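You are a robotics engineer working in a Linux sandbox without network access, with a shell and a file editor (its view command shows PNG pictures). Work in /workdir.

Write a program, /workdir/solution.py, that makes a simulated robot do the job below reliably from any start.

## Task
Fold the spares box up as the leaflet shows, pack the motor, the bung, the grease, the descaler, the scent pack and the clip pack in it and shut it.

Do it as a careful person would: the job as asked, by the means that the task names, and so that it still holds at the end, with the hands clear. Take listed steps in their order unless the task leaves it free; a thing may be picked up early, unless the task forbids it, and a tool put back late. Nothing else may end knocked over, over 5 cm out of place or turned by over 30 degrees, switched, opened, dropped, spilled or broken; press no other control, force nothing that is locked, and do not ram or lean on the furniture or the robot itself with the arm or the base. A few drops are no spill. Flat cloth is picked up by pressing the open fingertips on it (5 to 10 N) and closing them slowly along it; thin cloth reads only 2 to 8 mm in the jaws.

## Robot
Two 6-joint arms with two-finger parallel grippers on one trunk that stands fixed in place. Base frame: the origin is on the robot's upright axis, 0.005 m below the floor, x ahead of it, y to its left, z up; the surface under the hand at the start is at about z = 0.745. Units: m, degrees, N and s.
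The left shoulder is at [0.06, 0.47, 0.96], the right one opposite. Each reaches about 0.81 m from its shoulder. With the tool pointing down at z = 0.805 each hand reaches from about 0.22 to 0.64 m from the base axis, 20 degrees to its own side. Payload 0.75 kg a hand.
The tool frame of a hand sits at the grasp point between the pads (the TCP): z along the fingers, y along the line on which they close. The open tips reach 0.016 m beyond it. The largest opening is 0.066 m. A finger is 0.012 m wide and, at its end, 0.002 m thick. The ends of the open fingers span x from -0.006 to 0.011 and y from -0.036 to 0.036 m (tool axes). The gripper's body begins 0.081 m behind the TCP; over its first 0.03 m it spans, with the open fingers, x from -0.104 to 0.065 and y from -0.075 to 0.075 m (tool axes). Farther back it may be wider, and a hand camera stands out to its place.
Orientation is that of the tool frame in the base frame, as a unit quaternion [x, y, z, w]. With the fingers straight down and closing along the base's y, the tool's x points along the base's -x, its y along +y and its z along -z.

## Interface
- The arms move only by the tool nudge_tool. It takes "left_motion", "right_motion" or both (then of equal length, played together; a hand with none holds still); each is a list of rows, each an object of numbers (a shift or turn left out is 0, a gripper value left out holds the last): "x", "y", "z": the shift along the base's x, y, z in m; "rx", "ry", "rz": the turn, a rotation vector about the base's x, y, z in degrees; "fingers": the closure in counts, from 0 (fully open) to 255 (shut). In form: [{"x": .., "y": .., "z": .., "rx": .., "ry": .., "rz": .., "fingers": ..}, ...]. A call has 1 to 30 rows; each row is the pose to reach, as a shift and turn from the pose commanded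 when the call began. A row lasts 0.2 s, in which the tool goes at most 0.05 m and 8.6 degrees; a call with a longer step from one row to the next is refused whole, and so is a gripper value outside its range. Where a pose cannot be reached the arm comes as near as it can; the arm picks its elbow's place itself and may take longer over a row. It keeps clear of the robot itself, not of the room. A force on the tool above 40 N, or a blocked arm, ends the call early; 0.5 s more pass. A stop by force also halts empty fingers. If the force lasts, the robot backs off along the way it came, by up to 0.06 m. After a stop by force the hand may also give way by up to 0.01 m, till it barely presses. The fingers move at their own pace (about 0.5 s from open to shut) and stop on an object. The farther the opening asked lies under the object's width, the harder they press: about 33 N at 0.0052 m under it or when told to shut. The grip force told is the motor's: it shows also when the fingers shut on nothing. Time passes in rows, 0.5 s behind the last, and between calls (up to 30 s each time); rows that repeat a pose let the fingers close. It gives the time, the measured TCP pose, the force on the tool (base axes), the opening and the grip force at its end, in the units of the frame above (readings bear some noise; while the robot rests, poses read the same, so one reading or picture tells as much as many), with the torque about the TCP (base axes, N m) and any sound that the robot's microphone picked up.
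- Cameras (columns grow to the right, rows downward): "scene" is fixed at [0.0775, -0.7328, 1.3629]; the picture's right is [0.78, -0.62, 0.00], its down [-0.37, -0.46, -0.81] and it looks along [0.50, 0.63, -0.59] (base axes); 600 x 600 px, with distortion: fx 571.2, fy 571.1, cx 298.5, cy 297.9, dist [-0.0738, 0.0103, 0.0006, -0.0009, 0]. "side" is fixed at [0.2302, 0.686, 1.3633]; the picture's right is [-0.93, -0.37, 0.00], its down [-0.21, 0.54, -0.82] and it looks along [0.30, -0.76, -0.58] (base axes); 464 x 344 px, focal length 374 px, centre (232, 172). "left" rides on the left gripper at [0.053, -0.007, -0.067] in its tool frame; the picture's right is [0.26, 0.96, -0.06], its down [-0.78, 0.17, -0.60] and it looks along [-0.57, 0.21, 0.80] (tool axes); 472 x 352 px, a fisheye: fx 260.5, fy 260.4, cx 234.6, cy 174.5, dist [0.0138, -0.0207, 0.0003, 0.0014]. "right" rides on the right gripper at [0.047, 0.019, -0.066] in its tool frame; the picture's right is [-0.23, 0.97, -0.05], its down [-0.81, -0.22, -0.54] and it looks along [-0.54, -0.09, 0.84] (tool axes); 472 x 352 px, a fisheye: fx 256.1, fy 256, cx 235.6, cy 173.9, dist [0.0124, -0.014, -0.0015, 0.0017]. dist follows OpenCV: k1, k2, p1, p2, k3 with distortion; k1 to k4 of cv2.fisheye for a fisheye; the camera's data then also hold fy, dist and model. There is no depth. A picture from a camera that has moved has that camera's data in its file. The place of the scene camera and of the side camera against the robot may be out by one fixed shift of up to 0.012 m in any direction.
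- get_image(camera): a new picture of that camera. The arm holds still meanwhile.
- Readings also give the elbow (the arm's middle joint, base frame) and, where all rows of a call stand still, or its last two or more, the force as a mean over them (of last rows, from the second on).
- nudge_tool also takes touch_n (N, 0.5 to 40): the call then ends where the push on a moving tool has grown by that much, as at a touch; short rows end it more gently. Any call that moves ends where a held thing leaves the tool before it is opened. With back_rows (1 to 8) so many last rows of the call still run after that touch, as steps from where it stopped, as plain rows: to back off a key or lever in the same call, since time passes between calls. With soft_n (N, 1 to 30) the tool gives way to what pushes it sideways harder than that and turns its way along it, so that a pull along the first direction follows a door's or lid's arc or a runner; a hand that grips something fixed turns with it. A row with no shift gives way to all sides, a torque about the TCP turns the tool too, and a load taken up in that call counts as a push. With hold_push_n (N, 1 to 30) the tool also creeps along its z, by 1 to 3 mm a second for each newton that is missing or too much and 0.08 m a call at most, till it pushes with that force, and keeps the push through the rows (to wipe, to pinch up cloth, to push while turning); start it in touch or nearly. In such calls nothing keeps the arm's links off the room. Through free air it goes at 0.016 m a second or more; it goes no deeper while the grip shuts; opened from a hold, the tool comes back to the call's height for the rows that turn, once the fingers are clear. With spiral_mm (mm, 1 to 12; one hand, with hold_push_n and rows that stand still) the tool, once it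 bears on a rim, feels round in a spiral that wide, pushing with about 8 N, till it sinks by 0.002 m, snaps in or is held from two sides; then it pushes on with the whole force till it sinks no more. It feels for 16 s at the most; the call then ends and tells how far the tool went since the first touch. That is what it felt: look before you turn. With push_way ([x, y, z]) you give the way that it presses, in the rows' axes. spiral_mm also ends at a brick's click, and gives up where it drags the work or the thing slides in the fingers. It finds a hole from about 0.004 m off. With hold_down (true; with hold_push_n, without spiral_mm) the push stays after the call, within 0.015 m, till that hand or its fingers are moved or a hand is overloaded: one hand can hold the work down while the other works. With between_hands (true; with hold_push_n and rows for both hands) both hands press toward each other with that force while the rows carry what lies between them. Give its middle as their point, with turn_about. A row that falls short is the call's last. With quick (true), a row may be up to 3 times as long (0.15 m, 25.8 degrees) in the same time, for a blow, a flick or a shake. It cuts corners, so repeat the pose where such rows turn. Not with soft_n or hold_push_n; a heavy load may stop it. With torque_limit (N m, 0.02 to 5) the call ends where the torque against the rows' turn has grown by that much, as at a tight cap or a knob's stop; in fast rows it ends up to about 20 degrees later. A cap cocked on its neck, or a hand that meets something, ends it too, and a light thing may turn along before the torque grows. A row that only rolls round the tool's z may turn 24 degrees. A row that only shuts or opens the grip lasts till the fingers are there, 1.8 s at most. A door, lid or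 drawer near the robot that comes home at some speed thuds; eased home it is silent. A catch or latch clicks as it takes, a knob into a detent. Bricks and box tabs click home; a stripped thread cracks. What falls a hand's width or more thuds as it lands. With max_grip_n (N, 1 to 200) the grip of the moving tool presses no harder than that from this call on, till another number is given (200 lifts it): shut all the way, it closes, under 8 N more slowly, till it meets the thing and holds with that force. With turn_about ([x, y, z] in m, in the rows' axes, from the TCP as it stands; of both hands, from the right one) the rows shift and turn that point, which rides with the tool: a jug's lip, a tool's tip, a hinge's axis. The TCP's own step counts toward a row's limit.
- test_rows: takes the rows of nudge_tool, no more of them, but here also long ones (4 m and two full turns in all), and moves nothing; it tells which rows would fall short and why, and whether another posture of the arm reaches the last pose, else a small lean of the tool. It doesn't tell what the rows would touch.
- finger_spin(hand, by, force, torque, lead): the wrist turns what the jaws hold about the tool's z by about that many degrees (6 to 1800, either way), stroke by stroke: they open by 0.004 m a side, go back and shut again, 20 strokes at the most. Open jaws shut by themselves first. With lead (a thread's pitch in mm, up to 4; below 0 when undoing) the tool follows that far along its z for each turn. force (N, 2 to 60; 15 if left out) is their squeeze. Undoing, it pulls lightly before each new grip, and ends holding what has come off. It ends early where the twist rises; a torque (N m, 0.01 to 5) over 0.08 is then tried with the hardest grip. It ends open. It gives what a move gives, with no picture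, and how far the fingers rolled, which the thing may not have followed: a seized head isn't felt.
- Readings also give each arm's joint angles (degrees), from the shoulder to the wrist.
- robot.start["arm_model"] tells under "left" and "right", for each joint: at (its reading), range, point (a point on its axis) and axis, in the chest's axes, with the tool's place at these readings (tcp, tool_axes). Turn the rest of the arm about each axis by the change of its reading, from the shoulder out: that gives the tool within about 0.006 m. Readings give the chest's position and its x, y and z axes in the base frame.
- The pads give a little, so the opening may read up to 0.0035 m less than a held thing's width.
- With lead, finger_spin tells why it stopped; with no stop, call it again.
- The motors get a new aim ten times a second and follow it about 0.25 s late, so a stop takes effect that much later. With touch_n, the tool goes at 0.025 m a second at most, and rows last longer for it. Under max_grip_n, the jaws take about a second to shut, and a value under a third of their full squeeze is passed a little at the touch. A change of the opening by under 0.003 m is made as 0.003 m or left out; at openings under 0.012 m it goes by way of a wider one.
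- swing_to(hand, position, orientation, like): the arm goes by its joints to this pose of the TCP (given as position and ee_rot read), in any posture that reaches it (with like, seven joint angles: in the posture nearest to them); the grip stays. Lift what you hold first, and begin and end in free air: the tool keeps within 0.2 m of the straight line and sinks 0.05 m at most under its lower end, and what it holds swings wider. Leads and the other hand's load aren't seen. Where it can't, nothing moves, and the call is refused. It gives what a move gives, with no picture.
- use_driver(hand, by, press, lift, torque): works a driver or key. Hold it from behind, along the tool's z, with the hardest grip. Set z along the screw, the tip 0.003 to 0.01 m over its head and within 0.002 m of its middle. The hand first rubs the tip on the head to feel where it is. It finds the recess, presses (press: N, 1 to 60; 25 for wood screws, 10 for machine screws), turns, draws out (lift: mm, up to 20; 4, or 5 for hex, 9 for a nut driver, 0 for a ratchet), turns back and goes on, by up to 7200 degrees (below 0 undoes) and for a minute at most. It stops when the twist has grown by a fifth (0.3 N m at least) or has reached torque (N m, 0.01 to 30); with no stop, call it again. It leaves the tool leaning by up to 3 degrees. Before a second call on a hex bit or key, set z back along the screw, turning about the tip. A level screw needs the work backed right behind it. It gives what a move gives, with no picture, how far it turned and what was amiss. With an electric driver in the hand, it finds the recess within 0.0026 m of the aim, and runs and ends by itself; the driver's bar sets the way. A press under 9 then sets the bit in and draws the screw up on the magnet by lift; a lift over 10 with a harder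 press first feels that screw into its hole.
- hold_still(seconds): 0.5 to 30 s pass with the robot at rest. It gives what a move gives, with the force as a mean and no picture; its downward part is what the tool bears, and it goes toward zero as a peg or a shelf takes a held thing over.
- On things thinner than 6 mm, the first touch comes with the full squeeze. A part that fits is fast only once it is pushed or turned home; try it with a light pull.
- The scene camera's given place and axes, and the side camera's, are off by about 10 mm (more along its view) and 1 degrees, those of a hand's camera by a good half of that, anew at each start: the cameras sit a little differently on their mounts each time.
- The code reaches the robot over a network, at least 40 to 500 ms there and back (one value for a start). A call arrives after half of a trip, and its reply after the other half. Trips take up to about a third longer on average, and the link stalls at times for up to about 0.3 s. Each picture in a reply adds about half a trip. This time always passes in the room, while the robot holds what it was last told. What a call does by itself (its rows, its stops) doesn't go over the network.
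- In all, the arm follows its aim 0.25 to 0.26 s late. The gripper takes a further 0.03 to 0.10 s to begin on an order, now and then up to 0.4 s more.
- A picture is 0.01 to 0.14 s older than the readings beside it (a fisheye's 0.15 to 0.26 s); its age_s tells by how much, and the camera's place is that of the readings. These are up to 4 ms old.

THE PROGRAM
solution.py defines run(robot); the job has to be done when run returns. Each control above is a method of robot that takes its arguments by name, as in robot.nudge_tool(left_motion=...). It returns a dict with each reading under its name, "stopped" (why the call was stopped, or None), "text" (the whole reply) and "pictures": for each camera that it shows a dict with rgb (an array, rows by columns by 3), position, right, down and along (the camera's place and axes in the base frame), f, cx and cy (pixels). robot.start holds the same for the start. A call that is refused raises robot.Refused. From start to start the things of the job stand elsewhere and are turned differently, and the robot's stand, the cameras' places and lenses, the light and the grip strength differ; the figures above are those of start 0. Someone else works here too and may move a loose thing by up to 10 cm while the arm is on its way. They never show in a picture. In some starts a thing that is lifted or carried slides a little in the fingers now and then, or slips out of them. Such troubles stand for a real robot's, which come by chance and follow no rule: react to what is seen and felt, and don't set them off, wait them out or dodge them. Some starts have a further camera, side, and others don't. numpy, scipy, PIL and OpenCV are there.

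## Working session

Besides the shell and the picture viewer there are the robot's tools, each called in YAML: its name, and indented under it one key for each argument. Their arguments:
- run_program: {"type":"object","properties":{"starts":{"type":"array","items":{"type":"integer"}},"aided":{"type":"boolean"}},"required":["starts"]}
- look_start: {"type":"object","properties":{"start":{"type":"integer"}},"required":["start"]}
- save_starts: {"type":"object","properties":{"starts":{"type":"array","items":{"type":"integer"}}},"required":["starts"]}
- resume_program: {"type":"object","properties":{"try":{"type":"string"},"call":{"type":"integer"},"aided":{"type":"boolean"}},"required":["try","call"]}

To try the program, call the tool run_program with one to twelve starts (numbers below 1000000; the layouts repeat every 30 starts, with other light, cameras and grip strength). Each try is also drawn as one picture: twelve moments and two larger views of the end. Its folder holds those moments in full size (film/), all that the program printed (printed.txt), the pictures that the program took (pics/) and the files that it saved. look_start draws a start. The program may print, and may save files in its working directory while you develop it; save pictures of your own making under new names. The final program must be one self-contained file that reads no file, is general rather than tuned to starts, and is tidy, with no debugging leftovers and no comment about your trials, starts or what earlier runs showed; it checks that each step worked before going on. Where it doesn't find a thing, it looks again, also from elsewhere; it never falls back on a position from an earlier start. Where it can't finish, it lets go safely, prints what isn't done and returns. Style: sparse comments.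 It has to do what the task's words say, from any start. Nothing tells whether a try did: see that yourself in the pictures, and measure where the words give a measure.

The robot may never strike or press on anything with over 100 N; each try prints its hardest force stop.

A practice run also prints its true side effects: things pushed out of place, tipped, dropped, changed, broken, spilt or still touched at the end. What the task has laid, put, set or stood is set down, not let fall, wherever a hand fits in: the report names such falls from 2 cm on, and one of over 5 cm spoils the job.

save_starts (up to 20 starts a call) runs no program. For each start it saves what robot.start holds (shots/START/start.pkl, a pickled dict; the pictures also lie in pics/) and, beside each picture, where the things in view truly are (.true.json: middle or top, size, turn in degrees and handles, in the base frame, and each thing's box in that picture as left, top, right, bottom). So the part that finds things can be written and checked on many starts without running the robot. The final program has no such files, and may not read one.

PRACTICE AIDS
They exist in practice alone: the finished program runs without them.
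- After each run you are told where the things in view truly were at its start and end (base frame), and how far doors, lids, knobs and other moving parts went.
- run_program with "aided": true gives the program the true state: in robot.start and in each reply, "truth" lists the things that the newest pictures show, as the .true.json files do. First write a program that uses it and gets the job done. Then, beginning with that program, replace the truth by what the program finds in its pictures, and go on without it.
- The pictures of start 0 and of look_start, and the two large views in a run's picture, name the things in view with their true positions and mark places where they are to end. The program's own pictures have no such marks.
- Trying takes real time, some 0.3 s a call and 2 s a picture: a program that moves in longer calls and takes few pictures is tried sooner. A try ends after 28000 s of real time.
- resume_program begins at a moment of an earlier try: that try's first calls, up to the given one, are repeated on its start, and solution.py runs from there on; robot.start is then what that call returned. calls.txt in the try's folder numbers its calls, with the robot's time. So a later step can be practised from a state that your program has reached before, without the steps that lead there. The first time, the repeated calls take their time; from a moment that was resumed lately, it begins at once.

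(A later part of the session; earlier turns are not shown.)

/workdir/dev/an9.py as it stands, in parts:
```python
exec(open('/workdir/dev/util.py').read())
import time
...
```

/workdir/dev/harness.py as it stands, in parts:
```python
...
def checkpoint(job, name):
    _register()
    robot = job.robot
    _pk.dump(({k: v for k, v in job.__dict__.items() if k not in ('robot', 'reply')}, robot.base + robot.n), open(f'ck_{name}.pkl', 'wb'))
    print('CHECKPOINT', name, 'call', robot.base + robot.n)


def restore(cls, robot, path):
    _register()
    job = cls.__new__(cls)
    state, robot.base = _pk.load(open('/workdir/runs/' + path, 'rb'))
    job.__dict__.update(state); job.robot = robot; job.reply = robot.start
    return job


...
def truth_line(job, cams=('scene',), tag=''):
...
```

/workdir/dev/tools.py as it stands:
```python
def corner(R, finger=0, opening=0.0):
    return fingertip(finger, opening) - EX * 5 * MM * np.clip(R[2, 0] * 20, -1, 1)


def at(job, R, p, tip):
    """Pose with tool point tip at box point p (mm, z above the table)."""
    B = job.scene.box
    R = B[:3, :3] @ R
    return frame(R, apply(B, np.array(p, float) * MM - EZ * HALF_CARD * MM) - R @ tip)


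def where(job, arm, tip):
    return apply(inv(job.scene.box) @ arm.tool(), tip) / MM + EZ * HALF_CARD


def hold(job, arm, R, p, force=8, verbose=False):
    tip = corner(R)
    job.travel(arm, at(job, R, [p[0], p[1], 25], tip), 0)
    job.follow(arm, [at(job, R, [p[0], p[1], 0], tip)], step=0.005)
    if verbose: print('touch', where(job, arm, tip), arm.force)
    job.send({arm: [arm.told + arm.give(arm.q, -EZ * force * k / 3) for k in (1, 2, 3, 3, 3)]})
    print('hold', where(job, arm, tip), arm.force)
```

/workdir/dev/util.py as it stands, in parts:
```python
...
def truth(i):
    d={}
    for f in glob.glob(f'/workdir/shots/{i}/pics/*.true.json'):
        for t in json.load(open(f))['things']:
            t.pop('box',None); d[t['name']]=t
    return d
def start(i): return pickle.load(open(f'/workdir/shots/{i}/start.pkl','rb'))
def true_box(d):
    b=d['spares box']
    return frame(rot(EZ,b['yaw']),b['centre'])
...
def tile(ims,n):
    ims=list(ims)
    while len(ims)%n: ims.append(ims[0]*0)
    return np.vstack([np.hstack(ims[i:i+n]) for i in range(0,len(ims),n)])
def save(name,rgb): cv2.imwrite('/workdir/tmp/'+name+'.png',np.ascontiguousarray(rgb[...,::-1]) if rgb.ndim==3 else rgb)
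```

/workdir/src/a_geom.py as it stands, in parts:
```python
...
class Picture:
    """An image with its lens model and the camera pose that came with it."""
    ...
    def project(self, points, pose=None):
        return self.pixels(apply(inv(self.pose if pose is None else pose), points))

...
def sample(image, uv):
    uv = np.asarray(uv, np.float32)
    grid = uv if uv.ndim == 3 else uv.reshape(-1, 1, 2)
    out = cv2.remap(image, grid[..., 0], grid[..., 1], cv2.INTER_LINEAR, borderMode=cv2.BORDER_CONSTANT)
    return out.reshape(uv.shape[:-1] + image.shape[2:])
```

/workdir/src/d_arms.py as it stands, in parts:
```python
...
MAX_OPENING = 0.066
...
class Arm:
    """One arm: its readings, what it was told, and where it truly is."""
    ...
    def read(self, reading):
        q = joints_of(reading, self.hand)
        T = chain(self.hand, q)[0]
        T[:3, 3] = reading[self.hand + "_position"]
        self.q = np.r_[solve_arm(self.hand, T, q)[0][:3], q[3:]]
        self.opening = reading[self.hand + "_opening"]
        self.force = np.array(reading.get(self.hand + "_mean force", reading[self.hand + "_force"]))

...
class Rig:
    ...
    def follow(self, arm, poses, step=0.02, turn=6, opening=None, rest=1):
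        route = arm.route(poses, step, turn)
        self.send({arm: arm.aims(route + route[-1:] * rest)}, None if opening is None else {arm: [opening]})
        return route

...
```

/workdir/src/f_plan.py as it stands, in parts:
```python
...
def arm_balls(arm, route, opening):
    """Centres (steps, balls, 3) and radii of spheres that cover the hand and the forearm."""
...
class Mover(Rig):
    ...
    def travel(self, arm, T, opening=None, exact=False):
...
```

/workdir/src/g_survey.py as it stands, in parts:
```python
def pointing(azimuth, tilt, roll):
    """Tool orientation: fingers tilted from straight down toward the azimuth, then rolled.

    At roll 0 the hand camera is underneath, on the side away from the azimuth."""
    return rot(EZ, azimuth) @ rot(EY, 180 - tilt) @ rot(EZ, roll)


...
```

```bash
cd /workdir && cat dev/harness.py dev/tools.py dev/util.py dev/mont.py dev/e4.py dev/build.sh
```

```text
import pickle as _pk, time as _time, traceback as _tb


class Logged:
    def __init__(self, robot):
        self._r = robot; self.start = robot.start; self.Refused = robot.Refused
        self.log = [('start', {}, self._strip(robot.start))]; self.truth = {}; self.n = 0
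        self._note(robot.start)

    def _strip(self, r):
        r = dict(r); r['pictures'] = {c: {k: v for k, v in p.items() if k != 'rgb'} for c, p in r.get('pictures', {}).items()}
        return r

    def _note(self, r):
        if r.get('pictures'):
            self.fresh = {t['name'].replace('spares box ', ''): t for t in r.get('truth') or []}
            self.truth.update(self.fresh)

    def __getattr__(self, name):
        f = getattr(self._r, name)
        def g(**kw):
            self.n += 1
            try:
                r = f(**kw)
            except self.Refused as e:
                self.log.append((name, kw, {'refused': str(e)})); print('REFUSED', self.n, name, e); raise
            self.log.append((name, kw, self._strip(r))); self._note(r)
            return r
        return g


def run(robot):
    r = Logged(robot); t = _time.time()
    np.set_printoptions(precision=1, suppress=True, linewidth=200)
    try:
        experiment(r)
    except Exception:
        print(_tb.format_exc())
    finally:
        _pk.dump(r.log, open('log.pkl', 'wb'))
        print('real time', round(_time.time() - t))


import sys as _sys, types as _types


def _register():
    m = _sys.modules.setdefault('devstate', _types.ModuleType('devstate'))
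    for k, v in list(globals().items()):
        if isinstance(v, type) and v.__module__ in (__name__, 'devstate'):
            v.__module__ = 'devstate'; setattr(m, k, v)


def checkpoint(job, name):
    _register()
    robot = job.robot
    _pk.dump(({k: v for k, v in job.__dict__.items() if k not in ('robot', 'reply')}, robot.base + robot.n), open(f'ck_{name}.pkl', 'wb'))
    print('CHECKPOINT', name, 'call', robot.base + robot.n)


def restore(cls, robot, path):
    _register()
    job = cls.__new__(cls)
    state, robot.base = _pk.load(open('/workdir/runs/' + path, 'rb'))
    job.__dict__.update(state); job.robot = robot; job.reply = robot.start
    return job


Logged.base = 0


def truth_line(job, cams=('scene',), tag=''):
    seen = {}
    for c in cams:
        job.robot.get_image(camera=c); seen.update(job.robot.fresh)
    b = seen.get('spares box')
    B = job.scene.box
    short = lambda k: ''.join(w[0].upper() if i < len(k.split()) - 1 else w for i, w in enumerate(k.split()))
    print(tag, '#%d' % (job.robot.base + job.robot.n), 'box', b and ((np.array(b['centre']) - B[:3, 3]) * 1000, round(b['yaw'] - np.degrees(np.arctan2(B[1, 0], B[0, 0]))), b['tilt']).__repr__().replace('array', '').replace(' ', ''),
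          ' '.join('%s=%.0f' % (short(k), t['now']) for k, t in sorted(seen.items()) if 'now' in t and abs(t['now']) > 0.5))
    return seen
def corner(R, finger=0, opening=0.0):
    return fingertip(finger, opening) - EX * 5 * MM * np.clip(R[2, 0] * 20, -1, 1)


def at(job, R, p, tip):
    """Pose with tool point tip at box point p (mm, z above the table)."""
    B = job.scene.box
    R = B[:3, :3] @ R
    return frame(R, apply(B, np.array(p, float) * MM - EZ * HALF_CARD * MM) - R @ tip)


def where(job, arm, tip):
    return apply(inv(job.scene.box) @ arm.tool(), tip) / MM + EZ * HALF_CARD


def hold(job, arm, R, p, force=8, verbose=False):
    tip = corner(R)
    job.travel(arm, at(job, R, [p[0], p[1], 25], tip), 0)
    job.follow(arm, [at(job, R, [p[0], p[1], 0], tip)], step=0.005)
    if verbose: print('touch', where(job, arm, tip), arm.force)
    job.send({arm: [arm.told + arm.give(arm.q, -EZ * force * k / 3) for k in (1, 2, 3, 3, 3)]})
    print('hold', where(job, arm, tip), arm.force)
import sys,json,glob,pickle,os
sys.path.insert(0,'/workdir/src')
for _f in sorted(glob.glob('/workdir/src/[a-z]_*.py')):
    exec(compile(open(_f).read(),_f,'exec'))
np.set_printoptions(precision=3,suppress=True,linewidth=200)
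def truth(i):
    d={}
    for f in glob.glob(f'/workdir/shots/{i}/pics/*.true.json'):
        for t in json.load(open(f))['things']:
            t.pop('box',None); d[t['name']]=t
    return d
def start(i): return pickle.load(open(f'/workdir/shots/{i}/start.pkl','rb'))
def true_box(d):
    b=d['spares box']
    return frame(rot(EZ,b['yaw']),b['centre'])
def loadpic(path):
    d=json.load(open(path[:-4]+'.json')); d['rgb']=cv2.imread(path)[...,::-1]
    return Picture(d)
def tile(ims,n):
    ims=list(ims)
    while len(ims)%n: ims.append(ims[0]*0)
    return np.vstack([np.hstack(ims[i:i+n]) for i in range(0,len(ims),n)])
def save(name,rgb): cv2.imwrite('/workdir/tmp/'+name+'.png',np.ascontiguousarray(rgb[...,::-1]) if rgb.ndim==3 else rgb)
import sys,glob,cv2,numpy as np,os
run=sorted(glob.glob('/workdir/runs/'+sys.argv[1]+'*'))[-1]
cams=sys.argv[2].split(',');sl=slice(*[int(x) if x else None for x in sys.argv[3].split(':')]) if len(sys.argv)>3 else slice(None)
n=int(sys.argv[4]) if len(sys.argv)>4 else 4
crop=[int(x) for x in sys.argv[5].split(',')] if len(sys.argv)>5 else None
fs=sorted([f for c in cams for f in glob.glob(f'{run}/pics/*_{c}.png')],key=lambda f:int(os.path.basename(f).split('_')[0]))
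fs=[f for f in fs if not os.path.basename(f).startswith('000')][sl]
ims=[]
for f in fs:
    im=cv2.imread(f)
    if crop and ('scene' in f or 'side' in f): im=im[crop[1]:crop[3],crop[0]:crop[2]]
    k=min(400/im.shape[1],300/im.shape[0]);im=cv2.resize(im,None,fx=k,fy=k,interpolation=cv2.INTER_AREA if k<1 else cv2.INTER_CUBIC)[:300,:400]
    o=np.zeros((300,400,3),np.uint8);o[:im.shape[0],:im.shape[1]]=im
    cv2.putText(o,os.path.basename(f)[:-4],(4,14),0,.5,(0,255,255),1);ims.append(o)
while len(ims)%n: ims.append(ims[0]*0)
cv2.imwrite('/workdir/tmp/a.png',np.vstack([np.hstack(ims[i:i+n]) for i in range(0,len(ims),n)]))
print(run,len(fs))
def experiment(robot):
    job = Surveyor(robot)
    job.find_blank()
    job.calibrate_arms()
    L, Rr = job.arms['left'], job.arms['right']
    job.fingers(L, 0)
    checkpoint(job, 'cal')
    hold(job, L, pointing(-55, 25, 0), [-20, 60], 8, True)
    R = pointing(78, 42, 20); tip = corner(R, -1, MAX_OPENING)
    job.travel(Rr, at(job, R, [153, -60, 20], tip), MAX_OPENING, exact=True)
    print('above', where(job, Rr, tip), Rr.force)
    job.follow(Rr, [at(job, R, [153, -60, -2], tip)], step=0.005)
    print('down', where(job, Rr, tip), Rr.force)
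    checkpoint(job, 'down')
    for p in ([143, -60, -1], [135, -60, -1], [131, -60, 6], [129, -60, 14], [124, -60, 24], [112, -60, 30], [100, -60, 32], [90, -60, 32], [125, -60, 32], [75, -60, 32], [120, -60, 32], [60, -60, 32], [120, -60, 32]):
        job.follow(Rr, [at(job, R, p, tip)], step=0.004)
        truth_line(job, ('right', 'side'), f'{p} {where(job, Rr, tip)} {Rr.force}')
#!/bin/bash
cd /workdir
for f in src/[a-z]_*.py; do cat $f; printf '\n\n'; done > solution.py
if [ -n "$1" ]; then cat dev/harness.py "$@" >> solution.py; else python3 - <<'P'
s=open('/workdir/solution.py').read().rstrip()+'\n'; open('/workdir/solution.py','w').write(s)
P
fi
python3 -m py_compile solution.py
```

```bash
cd /workdir && cat runs/007_start21/printed.txt | tail -30; python3 dev/mont.py 007 right,side -26: 4; ls runs/007_start21 runs/007_start21/film
```

```text
calibration [1.  0.9 0.5 0.7 0.9 0.8 1.3 1.3 0.9 1.3 0.8 1.1 0.6 0.8 1.2 1.  1.3 0.7 1.3 1.  1.4 0.4]
CHECKPOINT cal call 51
touch [-17.9  57.4   4.5] [-5.3  5.4  8.5]
hold [-17.9  57.2   4.6] [-4.1  3.9 14. ]
above [154.4 -58.8  22. ] [-7.4 -5.   3.4]
down [155.1 -57.9   3.2] [-7.5 -6.6  8.5]
CHECKPOINT down call 59
[143, -60, -1] [148.  -61.1   3.3] [ 8.4  5.6 -4.5] #62 box (([1.6,3.2,1.4]),1,0) 
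[135, -60, -1] [144.1 -64.2   4.4] [10.4  4.3 -4.6] #65 box (([-0.4,3.2,1.4]),0,0) 
[131, -60, 6] [131.3 -59.6   6.6] [ 8.9  5.3 -5.3] #68 box (([-0.4,2.2,1.4]),0,0) 
[129, -60, 14] [129.7 -60.5  14. ] [ 6.9  4.9 -5.1] #71 box (([-0.4,2.2,1.4]),0,0) 
[124, -60, 24] [124.3 -60.1  24.2] [ 7.7  4.9 -5.1] #74 box (([-0.4,2.2,1.4]),0,0) 
[112, -60, 30] [112.6 -59.3  30.2] [ 7.7  4.  -4.8] #77 box (([-0.4,2.2,1.4]),0,0) 
[100, -60, 32] [100.6 -59.4  32.1] [ 7.2  5.9 -4.7] #80 box (([-0.4,2.2,1.4]),0,0) 
[90, -60, 32] [ 90.7 -59.1  32.8] [ 7.8  5.5 -4. ] #83 box (([-0.4,2.2,1.4]),0,0) 
[125, -60, 32] [124.9 -59.7  31.8] [-8.2 -5.4  2.9] #86 box (([-0.4,2.2,1.4]),0,0) 
[75, -60, 32] [ 74.9 -60.5  32. ] [ 7.6  5.  -4.2] #89 box (([-0.4,2.2,1.4]),0,0) 
[120, -60, 32] [119.5 -59.2  32.4] [-7.4 -4.7  2.5] #92 box (([-0.4,2.2,1.4]),0,0) 
[60, -60, 32] [ 60.1 -59.8  32.6] [ 7.6  4.7 -4.6] #95 box (([-0.4,2.2,1.4]),0,0) 
[120, -60, 32] [119.1 -59.8  32.6] [-6.6 -5.1  2.9] #98 box (([-0.4,2.2,1.4]),0,0) 
real time 195
/workdir/runs/007_start21 26
runs/007_start21:
calls.txt
ck_cal.pkl
ck_down.pkl
film
film.png
log.pkl
pics
printed.txt
solution.py

runs/007_start21/film:
00_0s.png
01_15s.png
02_36s.png
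03_55s.png
04_66s.png
05_87s.png
06_101s.png
07_135s.png
08_154s.png
09_174s.png
10_207s.png
11_226s.png
```

View /workdir/start0/pics/000_scene.png

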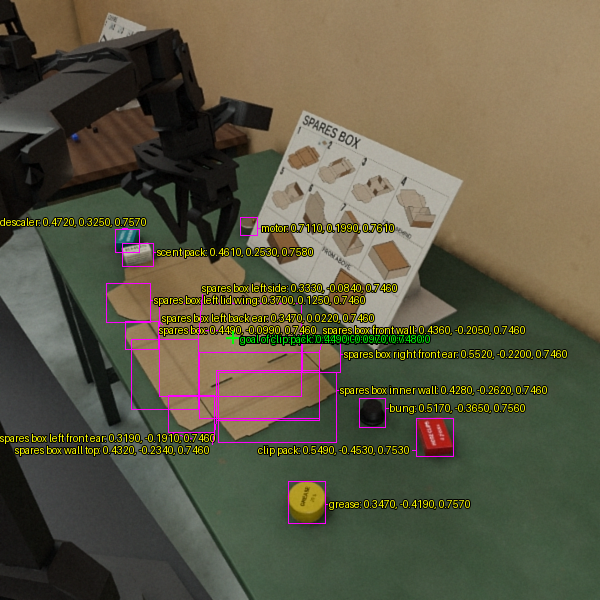

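```bash
cd /workdir && python3 dev/mont.py 007 right,side -26:-18 4; cat shots/21/pics/000_scene.true.json | python3 -c "
import json,sys
d=json.load(sys.stdin)
for t in d['things']: print(t)
print({k:v for k,v in d.items() if k!='things'})"
```

```text
/workdir/runs/007_start21 8
{'name': 'spares box', 'centre': [0.398, 0.012, 0.747], 'size': [0.183, 0.163, 0.003], 'yaw': -2.0, 'tilt': 0, 'foot_top_z': [0.745, 0.748], 'box': [254, 266, 377, 335]}
{'name': 'motor', 'centre': [0.555, 0.48, 0.76], 'size': [0.046, 0.046, 0.03], 'yaw': 17.0, 'tilt': 0, 'foot_top_z': [0.745, 0.775], 'box': [94, 485, 137, 527]}
{'name': 'spares box inside', 'top': [0.398, 0.013, 0.748], 'size': [0.156, 0.126], 'yaw': -2.0}
{'name': 'bung', 'centre': [0.4, 0.423, 0.756], 'size': [0.038, 0.038, 0.022], 'yaw': 64.0, 'tilt': 0, 'foot_top_z': [0.745, 0.767], 'box': [240, 473, 271, 507]}
{'name': 'grease', 'centre': [0.532, -0.232, 0.756], 'size': [0.044, 0.044, 0.022], 'yaw': 166.0, 'tilt': 0, 'foot_top_z': [0.745, 0.767], 'box': [266, 211, 287, 229]}
{'name': 'descaler', 'centre': [0.581, 0.314, 0.757], 'size': [0.066, 0.042, 0.023], 'yaw': 69.0, 'tilt': 0, 'foot_top_z': [0.745, 0.769], 'box': [122, 376, 179, 427]}
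{'name': 'scent pack', 'centre': [0.711, -0.208, 0.758], 'size': [0.055, 0.034, 0.026], 'yaw': 161.0, 'tilt': 0, 'foot_top_z': [0.745, 0.771], 'box': [177, 205, 208, 228]}
{'name': 'clip pack', 'centre': [0.424, -0.312, 0.754], 'size': [0.053, 0.037, 0.017], 'yaw': -153.0, 'tilt': 0, 'foot_top_z': [0.745, 0.762], 'box': [319, 200, 347, 217]}
{'name': 'spares box wall top', 'centre': [0.392, -0.124, 0.747], 'moves': 'turns', 'axis': [-1.0, 0.04, 0.0], 'pivot': [0.393, -0.121, 0.747], 'now': -0.0, 'shut_open': [90.0, 0.0], 'box': [289, 251, 379, 264]}
{'name': 'spares box front wall', 'centre': [0.393, -0.096, 0.747], 'moves': 'turns', 'axis': [-1.0, 0.04, 0.0], 'pivot': [0.394, -0.07, 0.747], 'now': -0.0, 'shut_open': [90.0, 0.0], 'box': [281, 251, 381, 279]}
{'name': 'spares box left front ear', 'centre': [0.277, -0.091, 0.747], 'handles': [[0.286, -0.114, 0.747]], 'moves': 'turns', 'axis': [-1.0, 0.04, 0.0], 'pivot': [0.277, -0.062, 0.747], 'now': -0.0, 'shut_open': [90.0, 0.0], 'box': [378, 262, 406, 283]}
{'name': 'spares box inner wall', 'centre': [0.391, -0.153, 0.747], 'handles': [[0.391, -0.17, 0.747]], 'moves': 'turns', 'axis': [-1.0, 0.04, 0.0], 'pivot': [0.392, -0.128, 0.747], 'now': -0.0, 'shut_open': [90.0, 0.0], 'box': [290, 238, 381, 262]}
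{'name': 'spares box left side', 'centre': [0.28, 0.016, 0.747], 'moves': 'turns', 'axis': [0.04, 1.0, 0.0], 'pivot': [0.306, 0.015, 0.747], 'now': -0.0, 'shut_open': [90.0, 0.0], 'box': [363, 280, 404, 339]}
{'name': 'spares box left back ear', 'centre': [0.285, 0.123, 0.747], 'handles': [[0.296, 0.144, 0.747]], 'moves': 'turns', 'axis': [1.0, -0.04, 0.0], 'pivot': [0.283, 0.094, 0.747], 'now': 0.0, 'shut_open': [90.0, 0.0], 'box': [359, 333, 393, 361]}
{'name': 'spares box left lid wing', 'centre': [0.299, 0.228, 0.747], 'handles': [[0.284, 0.24, 0.747]], 'moves': 'turns', 'axis': [0.04, 1.0, 0.0], 'pivot': [0.318, 0.224, 0.747], 'now': 0.0, 'shut_open': [90.0, 0.0], 'box': [337, 357, 377, 425]}
{'name': 'spares box right front ear', 'centre': [0.51, -0.1, 0.747], 'handles': [[0.505, -0.123, 0.747]], 'moves': 'turns', 'axis': [-1.0, 0.04, 0.0], 'pivot': [0.512, -0.071, 0.747], 'now': -0.0, 'shut_open': [90.0, 0.0], 'box': [256, 248, 287, 266]}
{'time_s': 0.0}
```

View /workdir/tmp/a.png

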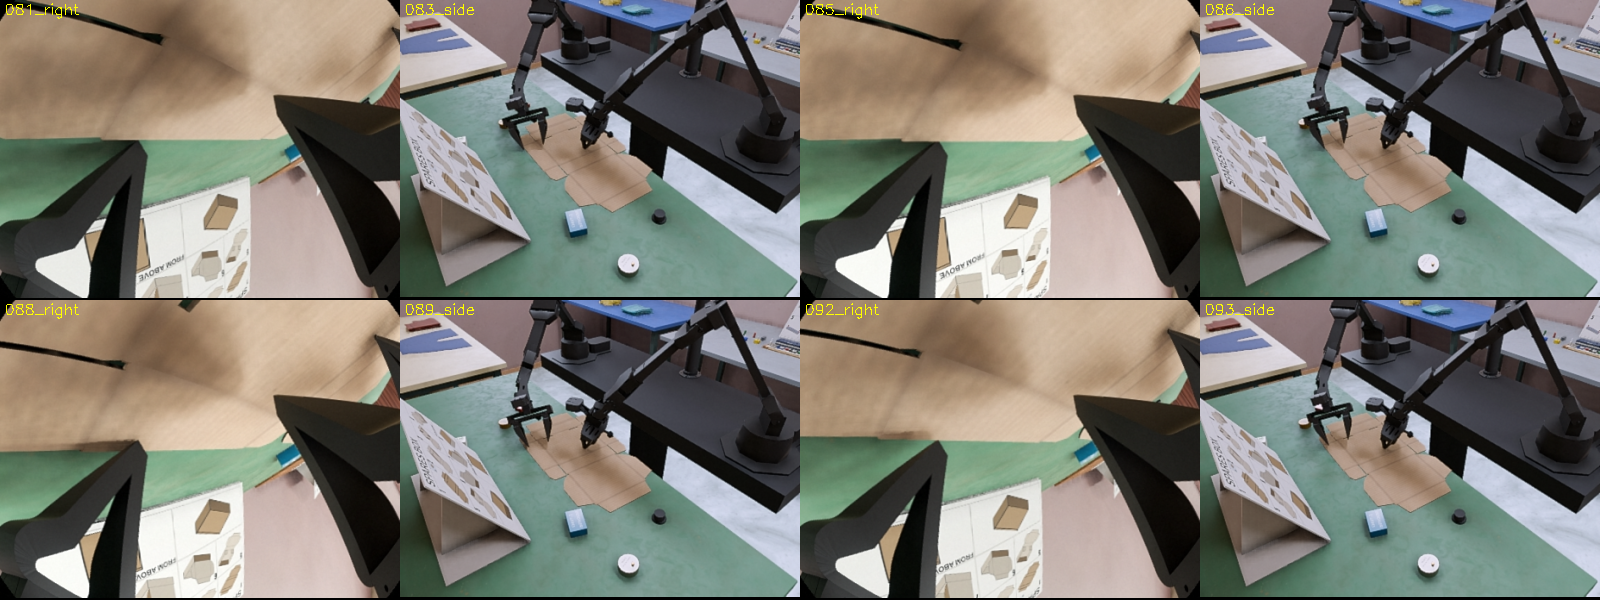

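```bash
cd /workdir && cat > dev/top.py <<'E'
exec(open('/workdir/dev/util.py').read())
ims=[]
for i in map(int,sys.argv[1:]):
    d=truth(i); s=start(i); B=true_box(d)
    for c in ('scene','side'):
        if c not in s['pictures']: continue
        p=Picture(s['pictures'][c])
        xs=np.arange(0.9,0.0,-0.002); ys=np.arange(0.7,-0.7,-0.002)
        Y,X=np.meshgrid(ys,xs); g=np.stack([X,Y,X*0+B[2,3]],-1)
        im=sample(p.rgb,p.project(g)).copy()
        for x in np.arange(0,0.9,0.1): cv2.line(im,(0,int((0.9-x)/0.002)),(700,int((0.9-x)/0.002)),(255,255,0),1); cv2.putText(im,'%.1f'%x,(0,int((0.9-x)/0.002)),0,.4,(255,255,0))
        for y in np.arange(-.6,.7,0.1): cv2.line(im,(int((0.7-y)/0.002),0),(int((0.7-y)/0.002),450),(255,255,0),1)
        ims.append(im)
save('a',tile(ims,2))
E
python3 dev/top.py 21 0
```

```text
(no output)
```

View /workdir/tmp/a.png

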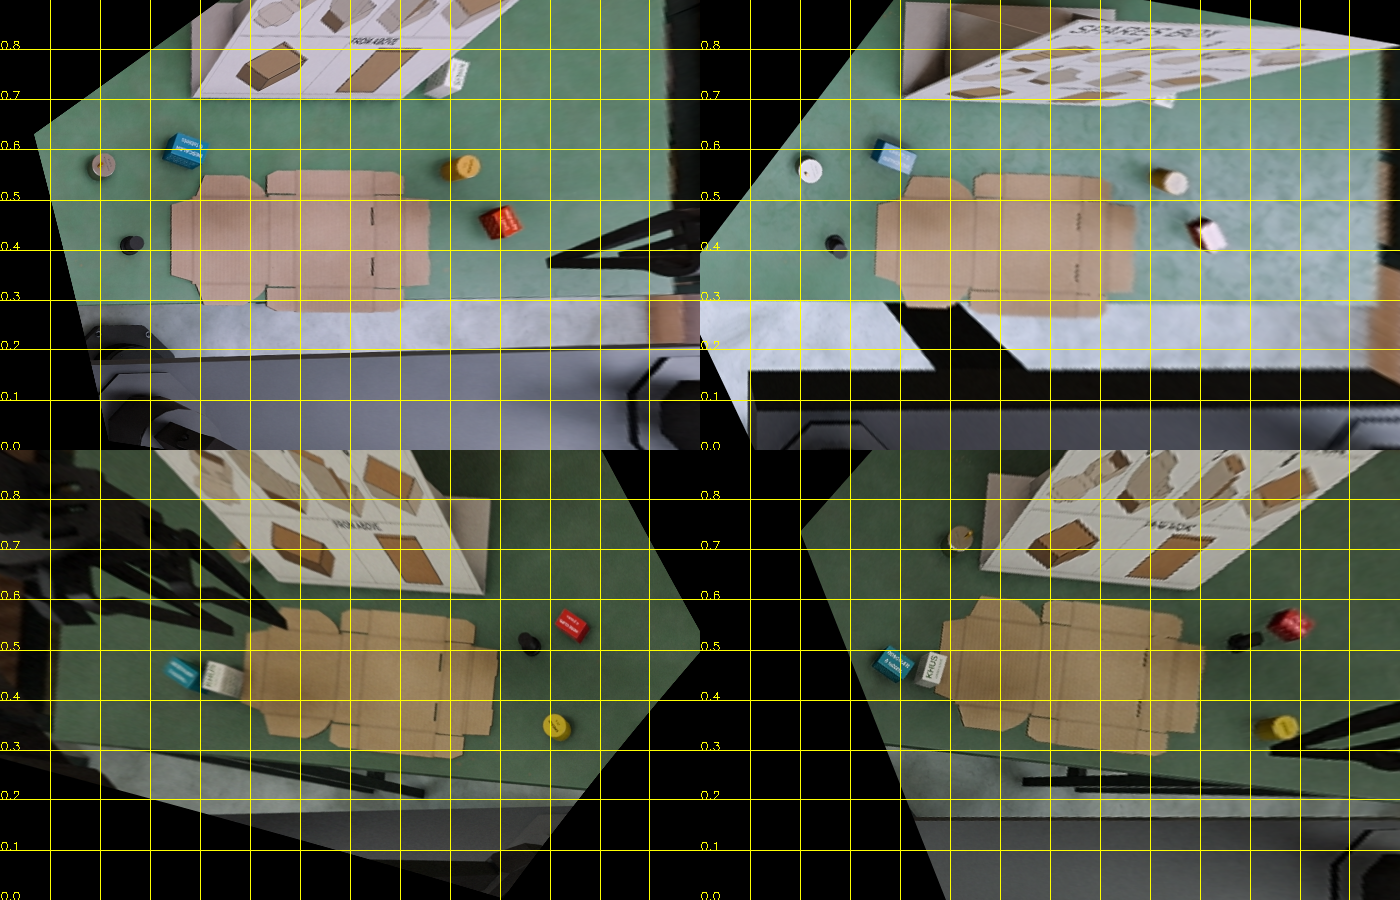

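```bash
cd /workdir && cat > dev/e5.py <<'E'
def experiment(robot):
    job = restore(Surveyor, robot, '007_start21/ck_cal.pkl')
    L, Rr = job.arms['left'], job.arms['right']
    R = pointing(35, 45, 0); tip = corner(R)
    job.travel(Rr, at(job, R, [-165, -30, 25], tip), 0, exact=True)
    for p in ([-165, -30, -14], [-135, -30, -14], [-130, -30, 0], [-128, -30, 15], [-126, -30, 30], [-132, -30, -12]):
        job.follow(Rr, [at(job, R, p, tip)], step=0.004)
        truth_line(job, ('scene',), f'{p} {where(job, Rr, tip)} {Rr.force}')
    hold(job, L, pointing(-55, 25, 0), [-20, 60], 8, True)
    checkpoint(job, 'held')
    for p in ([-130, -30, 0], [-128, -30, 15], [-132, -30, -12], [-115, -30, 22], [-132, -30, -12], [-100, -30, 25], [-135, -30, -5], [-85, -30, 25], [-135, -30, 0], [-70, -30, 25], [-135, -30, 5], [-60, -30, 20], [-140, -30, 10]):
        job.follow(Rr, [at(job, R, p, tip)], step=0.004)
        truth_line(job, ('scene',), f'{p} {where(job, Rr, tip)} {Rr.force}')
E
dev/build.sh dev/tools.py dev/e5.py
```

```text
(no output)
```

resume_program:
  try: "007_start21"
  call: 51
  aided: true

```text
start 21: the program ran to its end; ended at 157 s after 3 calls; force stops 0; side effects: none; picture: runs/008_start21/film.png
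truly, at the start (base frame, m): spares box middle [0.398, 0.012, 0.747], turned -2.0 degrees; motor middle [0.555, 0.48, 0.76], turned 17.0 degrees; spares box inside top [0.398, 0.013, 0.748], turned -2.0 degrees; bung middle [0.4, 0.423, 0.756], turned 64.0 degrees; grease middle [0.532, -0.232, 0.756], turned 166.0 degrees; descaler middle [0.581, 0.314, 0.757], turned 69.0 degrees; scent pack middle [0.711, -0.208, 0.758], turned 161.0 degrees; clip pack middle [0.424, -0.312, 0.754], turned -153.0 degrees; spares box wall top middle [0.392, -0.124, 0.747], turned to -0.0 degrees (shut 90.0, open 0.0); spares box front wall middle [0.393, -0.096, 0.747], turned to -0.0 degrees (shut 90.0, open 0.0); spares box left front ear middle [0.277, -0.091, 0.747], turned to -0.0 degrees (shut 90.0, open 0.0); spares box inner wall middle [0.391, -0.153, 0.747], turned to -0.0 degrees (shut 90.0, open 0.0); spares box left side middle [0.28, 0.016, 0.747], turned to -0.0 degrees (shut 90.0, open 0.0); spares box left back ear middle [0.285, 0.123, 0.747], turned to 0.0 degrees (shut 90.0, open 0.0); spares box left lid wing middle [0.299, 0.228, 0.747], turned to 0.0 degrees (shut 90.0, open 0.0); spares box right front ear middle [0.51, -0.1, 0.747], turned to -0.0 degrees (shut 90.0, open 0.0)
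truly, at the end (base frame, m): spares box middle [0.398, 0.012, 0.747], turned -2.0 degrees; motor middle [0.555, 0.48, 0.76], turned 17.0 degrees; spares box inside top [0.398, 0.013, 0.748], turned -2.0 degrees; bung middle [0.4, 0.423, 0.756], turned 64.0 degrees; grease middle [0.532, -0.232, 0.756], turned 166.0 degrees; descaler middle [0.581, 0.314, 0.757], turned 69.0 degrees; scent pack middle [0.711, -0.208, 0.758], turned 161.0 degrees; clip pack middle [0.424, -0.312, 0.754], turned -153.0 degrees; spares box left front ear middle [0.277, -0.091, 0.747], turned to -0.0 degrees (shut 90.0, open 0.0); spares box left side middle [0.28, 0.016, 0.747], turned to -0.0 degrees (shut 90.0, open 0.0); spares box front wall middle [0.393, -0.096, 0.747], turned to -0.0 degrees (shut 90.0, open 0.0); spares box wall top middle [0.392, -0.124, 0.747], turned to -0.0 degrees (shut 90.0, open 0.0); spares box inner wall middle [0.391, -0.153, 0.747], turned to -0.0 degrees (shut 90.0, open 0.0); spares box left back ear middle [0.285, 0.123, 0.747], turned to 0.0 degrees (shut 90.0, open 0.0); spares box back wall middle [0.402, 0.119, 0.747], turned to -0.0 degrees (shut 90.0, open 0.0); spares box right front ear middle [0.51, -0.1, 0.747], turned to -0.0 degrees (shut 90.0, open 0.0)
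truly, parts that move: spares box wall top turns from 90 (shut) to 0 (open) degrees: -0 at the start, -0 to -0 on the way, -0 at the end; spares box front wall turns from 90 (shut) to 0 (open) degrees: -0 at the start, -0 to -0 on the way, -0 at the end; spares box left front ear turns from 90 (shut) to 0 (open) degrees: -0 at the start, -0 to -0 on the way, -0 at the end; spares box inner wall turns from 90 (shut) to 0 (open) degrees: -0 at the start, -0 to -0 on the way, -0 at the end; spares box left side turns from 90 (shut) to 0 (open) degrees: -0 at the start, -0 to -0 on the way, -0 at the end; spares box left back ear turns from 90 (shut) to 0 (open) degrees: 0 at the start, 0 to 0 on the way, 0 at the end; spares box left lid wing turns from 90 (shut) to 0 (open) degrees: 0 at the start, 0 to 0 on the way, 0 at the end; spares box right front ear turns from 90 (shut) to 0 (open) degrees: -0 at the start, -0 to -0 on the way, -0 at the end
STOP None ["right hand out of reach, approached as far as the arm can: row 27 (row 27: the arm would meet the robot's body; short by 0.015 m and 2.0 degrees)"]
REFUSED 3 nudge_tool row 1 steps farther than a row can; nothing moved
Traceback (most recent call last):
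  File "solution.py", line 870, in run
    experiment(r)
    ~~~~~~~~~~^^^
  File "solution.py", line 942, in experiment
    job.travel(Rr, at(job, R, [-165, -30, 25], tip), 0, exact=True)
    ~~~~~~~~~~^^^^^^^^^^^^^^^^^^^^^^^^^^^^^^^^^^^^^^^^^^^^^^^^^^^^^
  File "solution.py", line 750, in travel
    self.settle(arm, T)
    ~~~~~~~~~~~^^^^^^^^
  File "solution.py", line 435, in settle
    self.send({arm: [told] * 2})
    ~~~~~~~~~^^^^^^^^^^^^^^^^^^^
  File "solution.py", line 414, in send
    self._note(self.robot.nudge_tool(**motions, **options))
               ~~~~~~~~~~~~~~~~~~~~~^^^^^^^^^^^^^^^^^^^^^^
  File "solution.py", line 858, in g
    r = f(**kw)
Refused: row 1 steps farther than a row can; nothing moved

real time 5
```

```bash
cd /workdir && cat > dev/an10.py <<'E'
exec(open('/workdir/dev/util.py').read())
log=pickle.load(open('/workdir/runs/008_start21/log.pkl','rb'))
s=start(21)
arm=Arm('right',s)
for name,kw,r in log[1:3]:
    if 'refused' in r: continue
    print(r['text'][:1500])
    arm.read(r)
    c,rad=arm_balls(arm,[arm.q],arm.opening)
    print(np.c_[c[0],rad][32:])
E
python3 dev/an10.py
```

```text
time_s: 155.1
left_position: [0.3368, 0.4335, 0.9808]
left_ee_rot: [0.289, 0.957, 0.03, -0.018]
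left_force: [5.0, -1.3, -0.1]
left_wrist_torque: [0.02, 0.06, -0.08]
left_opening: 0.0
left_gripper_force: 18.1
left_joint angles: [10.1, -11.7, 0.0, 118.3, -3.8, 75.1, -22.6]
left_elbow: [0.0571, 0.4699, 1.2659]
right_position: [0.277, -0.0473, 0.8135]
right_ee_rot: [-0.225, 0.9, 0.057, 0.37]
right_force: [-0.8, -6.1, 2.7]
right_wrist_torque: [-0.08, -0.01, -0.06]
right_opening: 0.0
right_gripper_force: 17.8
right_joint angles: [76.4, 28.6, 0.0, 113.7, -78.4, 34.7, 114.8]
right_elbow: [0.106, -0.28, 1.1949]
right hand out of reach, approached as far as the arm can: row 27 (row 27: the arm would meet the robot's body; short by 0.015 m and 2.0 degrees)
right joints allow a turn about the tool's z of: [0.0, -20.0]
chest position: [0.0003, -0.0, 0.9602]
chest axes: [[1.0, 0.0, 0.0], [0.0, 1.0, 0.0], [0.0, 0.0, 1.0]]
[[ 0.256 -0.122  0.885  0.016]
 [ 0.245 -0.1    0.883  0.016]
 [ 0.234 -0.078  0.882  0.016]
 [ 0.223 -0.056  0.88   0.016]
 [ 0.212 -0.034  0.879  0.016]
 [ 0.2   -0.012  0.877  0.016]
 [ 0.245 -0.129  0.873  0.016]
 [ 0.234 -0.106  0.871  0.016]
 [ 0.222 -0.084  0.869  0.016]
 [ 0.212 -0.063  0.868  0.016]
 [ 0.2   -0.041  0.866  0.016]
 [ 0.189 -0.018  0.864  0.016]
 [ 0.2   -0.098  0.835  0.013]
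 [ 0.189 -0.077  0.833  0.013]
 [ 0.205 -0.081  0.85   0.014]
 [ 0.267 -0.053  0.958  0.02 ]
 [ 0.258 -0.035  0.957  0.02 ]
 [ 0.237 -0.058  0.942  0.018]
 [ 0.213 -0.073  0.907  0.03 ]
 [ 0.178 -0.089  0.925  0.032]
 [ 0.149 -0.101  0.958  0.042]
 [ 0.106 -0.279  1.195  0.04 ]
 [ 0.114 -0.249  1.154  0.04 ]
 [ 0.121 -0.219  1.114  0.04 ]
 [ 0.128 -0.188  1.074  0.04 ]
 [ 0.136 -0.158  1.033  0.04 ]
 [ 0.143 -0.128  0.993  0.04 ]]
time_s: 156.3
left_position: [0.3368, 0.4335, 0.9808]
left_ee_rot: [0.289, 0.957, 0.03, -0.018]
left_force: [5.7, -0.8, 1.1]
left_mean force: [4.87, -1.39, 0.65]
left_wrist_torque: [0.02, 0.09, -0.06]
left_opening: 0.0
left_gripper_force: 17.4
left_joint angles: [10.1, -11.7, 0.0, 118.3, -3.8, 75.1, -22.6]
left_elbow: [0.0571, 0.4699, 1.2659]
right_position: [0.2771, -0.047, 0.8133]
right_ee_rot: [-0.225, 0.9, 0.057, 0.37]
right_force: [-1.1, -6.1, 2.7]
right_mean force: [-1.13, -5.59, 3.57]
right_wrist_torque: [-0.1, -0.02, 0.0]
right_opening: 0.0
right_gripper_force: 17.7
right_joint angles: [76.4, 28.7, 0.0, 113.6, -78.4, 34.7, 114.8]
right_elbow: [0.106, -0.2789, 1.195]
right joints allow a turn about the tool's z of: [0.0, -20.0]
chest position: [0.0003, -0.0, 0.9602]
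chest axes: [[1.0, 0.0, 0.0], [0.0, 1.0, 0.0], [0.0, 0.0, 1.0]]
[[ 0.256 -0.122  0.885  0.016]
 [ 0.245 -0.1    0.883  0.016]
 [ 0.234 -0.077  0.882  0.016]
 [ 0.223 -0.056  0.88   0.016]
 [ 0.212 -0.034  0.878  0.016]
 [ 0.201 -0.011  0.877  0.016]
 [ 0.245 -0.128  0.872  0.016]
 [ 0.234 -0.106  0.871  0.016]
 [ 0.223 -0.084  0.869  0.016]
 [ 0.212 -0.063  0.868  0.016]
 [ 0.201 -0.04   0.866  0.016]
 [ 0.189 -0.018  0.864  0.016]
 [ 0.2   -0.098  0.834  0.013]
 [ 0.189 -0.076  0.833  0.013]
 [ 0.205 -0.081  0.85   0.014]
 [ 0.267 -0.052  0.958  0.02 ]
 [ 0.258 -0.035  0.957  0.02 ]
 [ 0.237 -0.058  0.942  0.018]
 [ 0.213 -0.073  0.907  0.03 ]
 [ 0.178 -0.089  0.925  0.032]
 [ 0.149 -0.101  0.957  0.042]
 [ 0.106 -0.279  1.195  0.04 ]
 [ 0.114 -0.249  1.154  0.04 ]
 [ 0.121 -0.219  1.114  0.04 ]
 [ 0.128 -0.188  1.073  0.04 ]
 [ 0.136 -0.158  1.033  0.04 ]
 [ 0.143 -0.128  0.993  0.04 ]]
```

View /workdir/runs/008_start21/film.png

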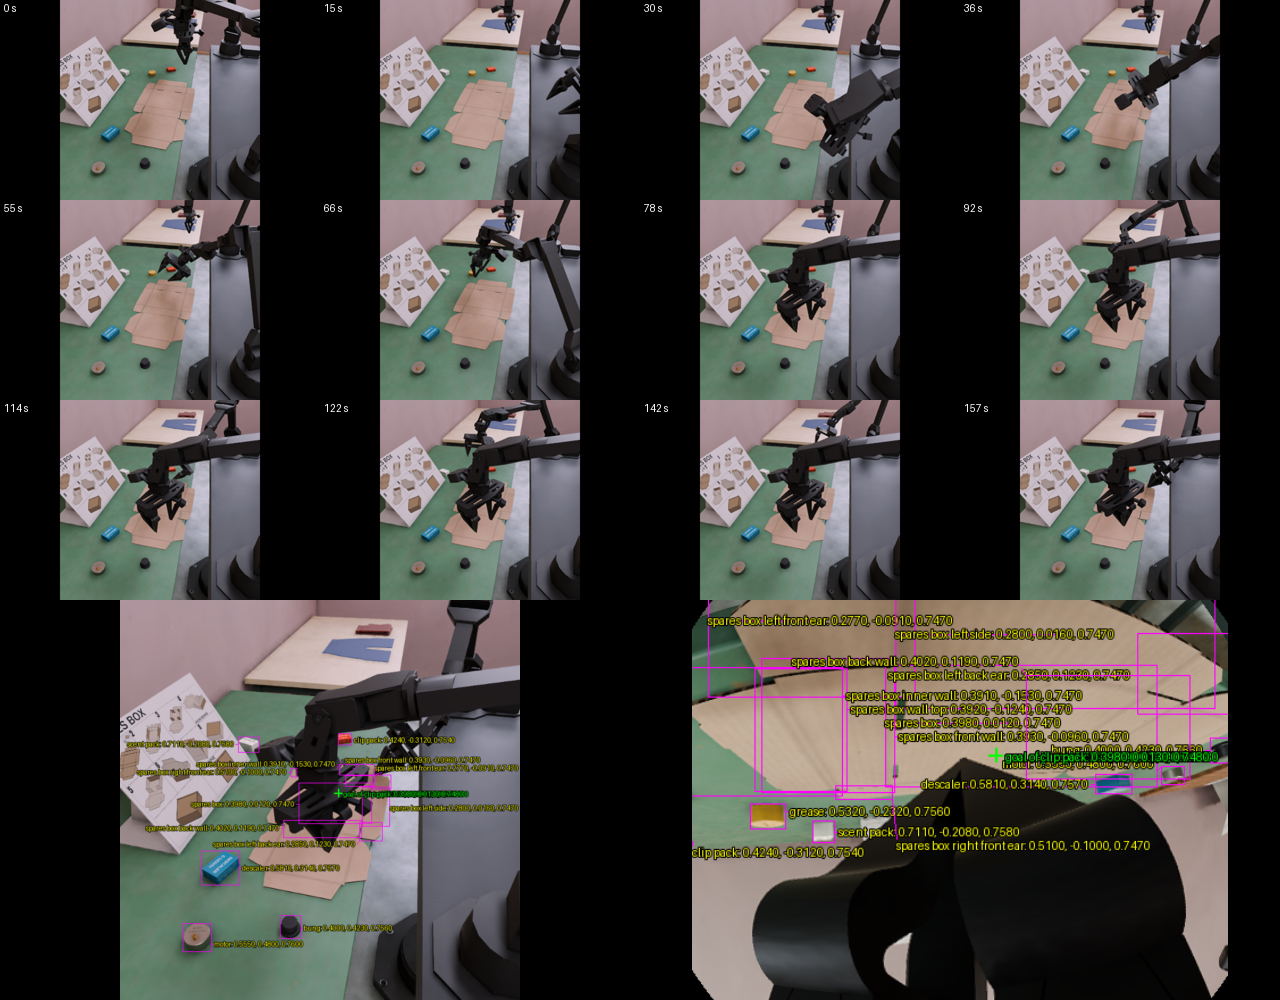

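```bash
cd /workdir && python3 -c "import mujoco" ; python3 -c "import numba"; which gcc; sed -i 's/^STAND_FRONT, STAND_TOP = .*/STAND_FRONT, STAND_TOP = 0.18, 0.85/' src/f_plan.py && cat > dev/e5.py <<'E'
def experiment(robot):
    job = restore(Surveyor, robot, '007_start21/ck_cal.pkl')
    L, Rr = job.arms['left'], job.arms['right']
    R = pointing(85, 50, -35); tip = corner(R, 1, MAX_OPENING)
    job.travel(Rr, at(job, R, [-152, -30, 20], tip), MAX_OPENING, exact=True)
    for p in ([-152, -30, -14], [-135, -30, -14], [-132, -30, 0], [-130, -30, 10], [-128, -30, 20], [-137, -30, -14]):
        job.follow(Rr, [at(job, R, p, tip)], step=0.004)
        truth_line(job, ('side', 'right'), f'{p} {where(job, Rr, tip)} {Rr.force}')
    hold(job, L, pointing(-55, 25, 0), [20, 60], 8, True)
    checkpoint(job, 'held')
    back = [-140, -30, -12]
    for p in ([-132, -30, 0], back, [-128, -30, 12], back, [-115, -30, 20], back, [-100, -30, 25], [-135, -30, -5], [-88, -30, 25], [-135, -30, 0], [-75, -30, 25], [-135, -30, 5]):
        job.follow(Rr, [at(job, R, p, tip)], step=0.004)
        truth_line(job, ('side', 'right'), f'{p} {where(job, Rr, tip)} {Rr.force}')
    robot.hold_still(seconds=15)
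    truth_line(job, ('side', 'right'), 'later')
E
dev/build.sh dev/tools.py dev/e5.py
```

```text
Traceback (most recent call last):
  File "<string>", line 1, in <module>
    import numba
ModuleNotFoundError: No module named 'numba'
which: no gcc in (/usr/local/sbin:/usr/local/bin:/usr/sbin:/usr/bin:/sbin:/bin)
```

resume_program:
  try: "007_start21"
  call: 51
  aided: true

```text
start 21: the program ran to its end; ended at 149 s after 0 calls; force stops 0; side effects: none; picture: runs/009_start21/film.png
truly, at the start (base frame, m): spares box middle [0.398, 0.012, 0.747], turned -2.0 degrees; motor middle [0.555, 0.48, 0.76], turned 17.0 degrees; spares box inside top [0.398, 0.013, 0.748], turned -2.0 degrees; bung middle [0.4, 0.423, 0.756], turned 64.0 degrees; grease middle [0.532, -0.232, 0.756], turned 166.0 degrees; descaler middle [0.581, 0.314, 0.757], turned 69.0 degrees; scent pack middle [0.711, -0.208, 0.758], turned 161.0 degrees; clip pack middle [0.424, -0.312, 0.754], turned -153.0 degrees; spares box wall top middle [0.392, -0.124, 0.747], turned to -0.0 degrees (shut 90.0, open 0.0); spares box front wall middle [0.393, -0.096, 0.747], turned to -0.0 degrees (shut 90.0, open 0.0); spares box left front ear middle [0.277, -0.091, 0.747], turned to -0.0 degrees (shut 90.0, open 0.0); spares box inner wall middle [0.391, -0.153, 0.747], turned to -0.0 degrees (shut 90.0, open 0.0); spares box left side middle [0.28, 0.016, 0.747], turned to -0.0 degrees (shut 90.0, open 0.0); spares box left back ear middle [0.285, 0.123, 0.747], turned to 0.0 degrees (shut 90.0, open 0.0); spares box left lid wing middle [0.299, 0.228, 0.747], turned to 0.0 degrees (shut 90.0, open 0.0); spares box right front ear middle [0.51, -0.1, 0.747], turned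 to -0.0 degrees (shut 90.0, open 0.0)
truly, at the end (base frame, m): spares box middle [0.398, 0.012, 0.747], turned -2.0 degrees; motor middle [0.555, 0.48, 0.76], turned 17.0 degrees; spares box inside top [0.398, 0.013, 0.748], turned -2.0 degrees; bung middle [0.4, 0.423, 0.756], turned 64.0 degrees; grease middle [0.532, -0.232, 0.756], turned 166.0 degrees; descaler middle [0.581, 0.314, 0.757], turned 69.0 degrees; scent pack middle [0.711, -0.208, 0.758], turned 161.0 degrees; clip pack middle [0.424, -0.312, 0.754], turned -153.0 degrees; spares box lid flap middle [0.409, 0.318, 0.747], turned to 0.0 degrees (shut 90.0, open 0.0); spares box left lid wing middle [0.299, 0.228, 0.747], turned to 0.0 degrees (shut 90.0, open 0.0); spares box lid middle [0.405, 0.221, 0.747], turned to 0.0 degrees (shut 90.0, open 0.0); spares box inner wall middle [0.391, -0.153, 0.747], turned to -0.0 degrees (shut 90.0, open 0.0); spares box right lid wing middle [0.512, 0.22, 0.747], turned to 0.0 degrees (shut 90.0, open 0.0); spares box wall top middle [0.392, -0.124, 0.747], turned to -0.0 degrees (shut 90.0, open 0.0); spares box left back ear middle [0.285, 0.123, 0.747], turned to 0.0 degrees (shut 90.0, open 0.0); spares box back wall middle [0.402, 0.119, 0.747], turned to -0.0 degrees (shut 90.0, open 0.0)
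truly, parts that move: spares box wall top turns from 90 (shut) to 0 (open) degrees: -0 at the start, -0 to -0 on the way, -0 at the end; spares box front wall turns from 90 (shut) to 0 (open) degrees: -0 at the start, -0 to -0 on the way, -0 at the end; spares box left front ear turns from 90 (shut) to 0 (open) degrees: -0 at the start, -0 to -0 on the way, -0 at the end; spares box inner wall turns from 90 (shut) to 0 (open) degrees: -0 at the start, -0 to -0 on the way, -0 at the end; spares box left side turns from 90 (shut) to 0 (open) degrees: -0 at the start, -0 to -0 on the way, -0 at the end; spares box left back ear turns from 90 (shut) to 0 (open) degrees: 0 at the start, 0 to 0 on the way, 0 at the end; spares box left lid wing turns from 90 (shut) to 0 (open) degrees: 0 at the start, 0 to 0 on the way, 0 at the end; spares box right front ear turns from 90 (shut) to 0 (open) degrees: -0 at the start, -0 to -0 on the way, -0 at the end
Traceback (most recent call last):
  File "solution.py", line 870, in run
    experiment(r)
    ~~~~~~~~~~^^^
  File "solution.py", line 942, in experiment
    job.travel(Rr, at(job, R, [-152, -30, 20], tip), MAX_OPENING, exact=True)
    ~~~~~~~~~~^^^^^^^^^^^^^^^^^^^^^^^^^^^^^^^^^^^^^^^^^^^^^^^^^^^^^^^^^^^^^^^
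  File "solution.py", line 744, in travel
    raise Trouble("a place is out of the %s arm's reach" % arm.hand)
devstate.Trouble: a place is out of the right arm's reach

real time 0
```

```bash
cd /workdir && python3 -c "import mujoco; print(mujoco.__version__)"; python3 -m pip list 2>/dev/null | head -60
```

```text
3.10.0
```

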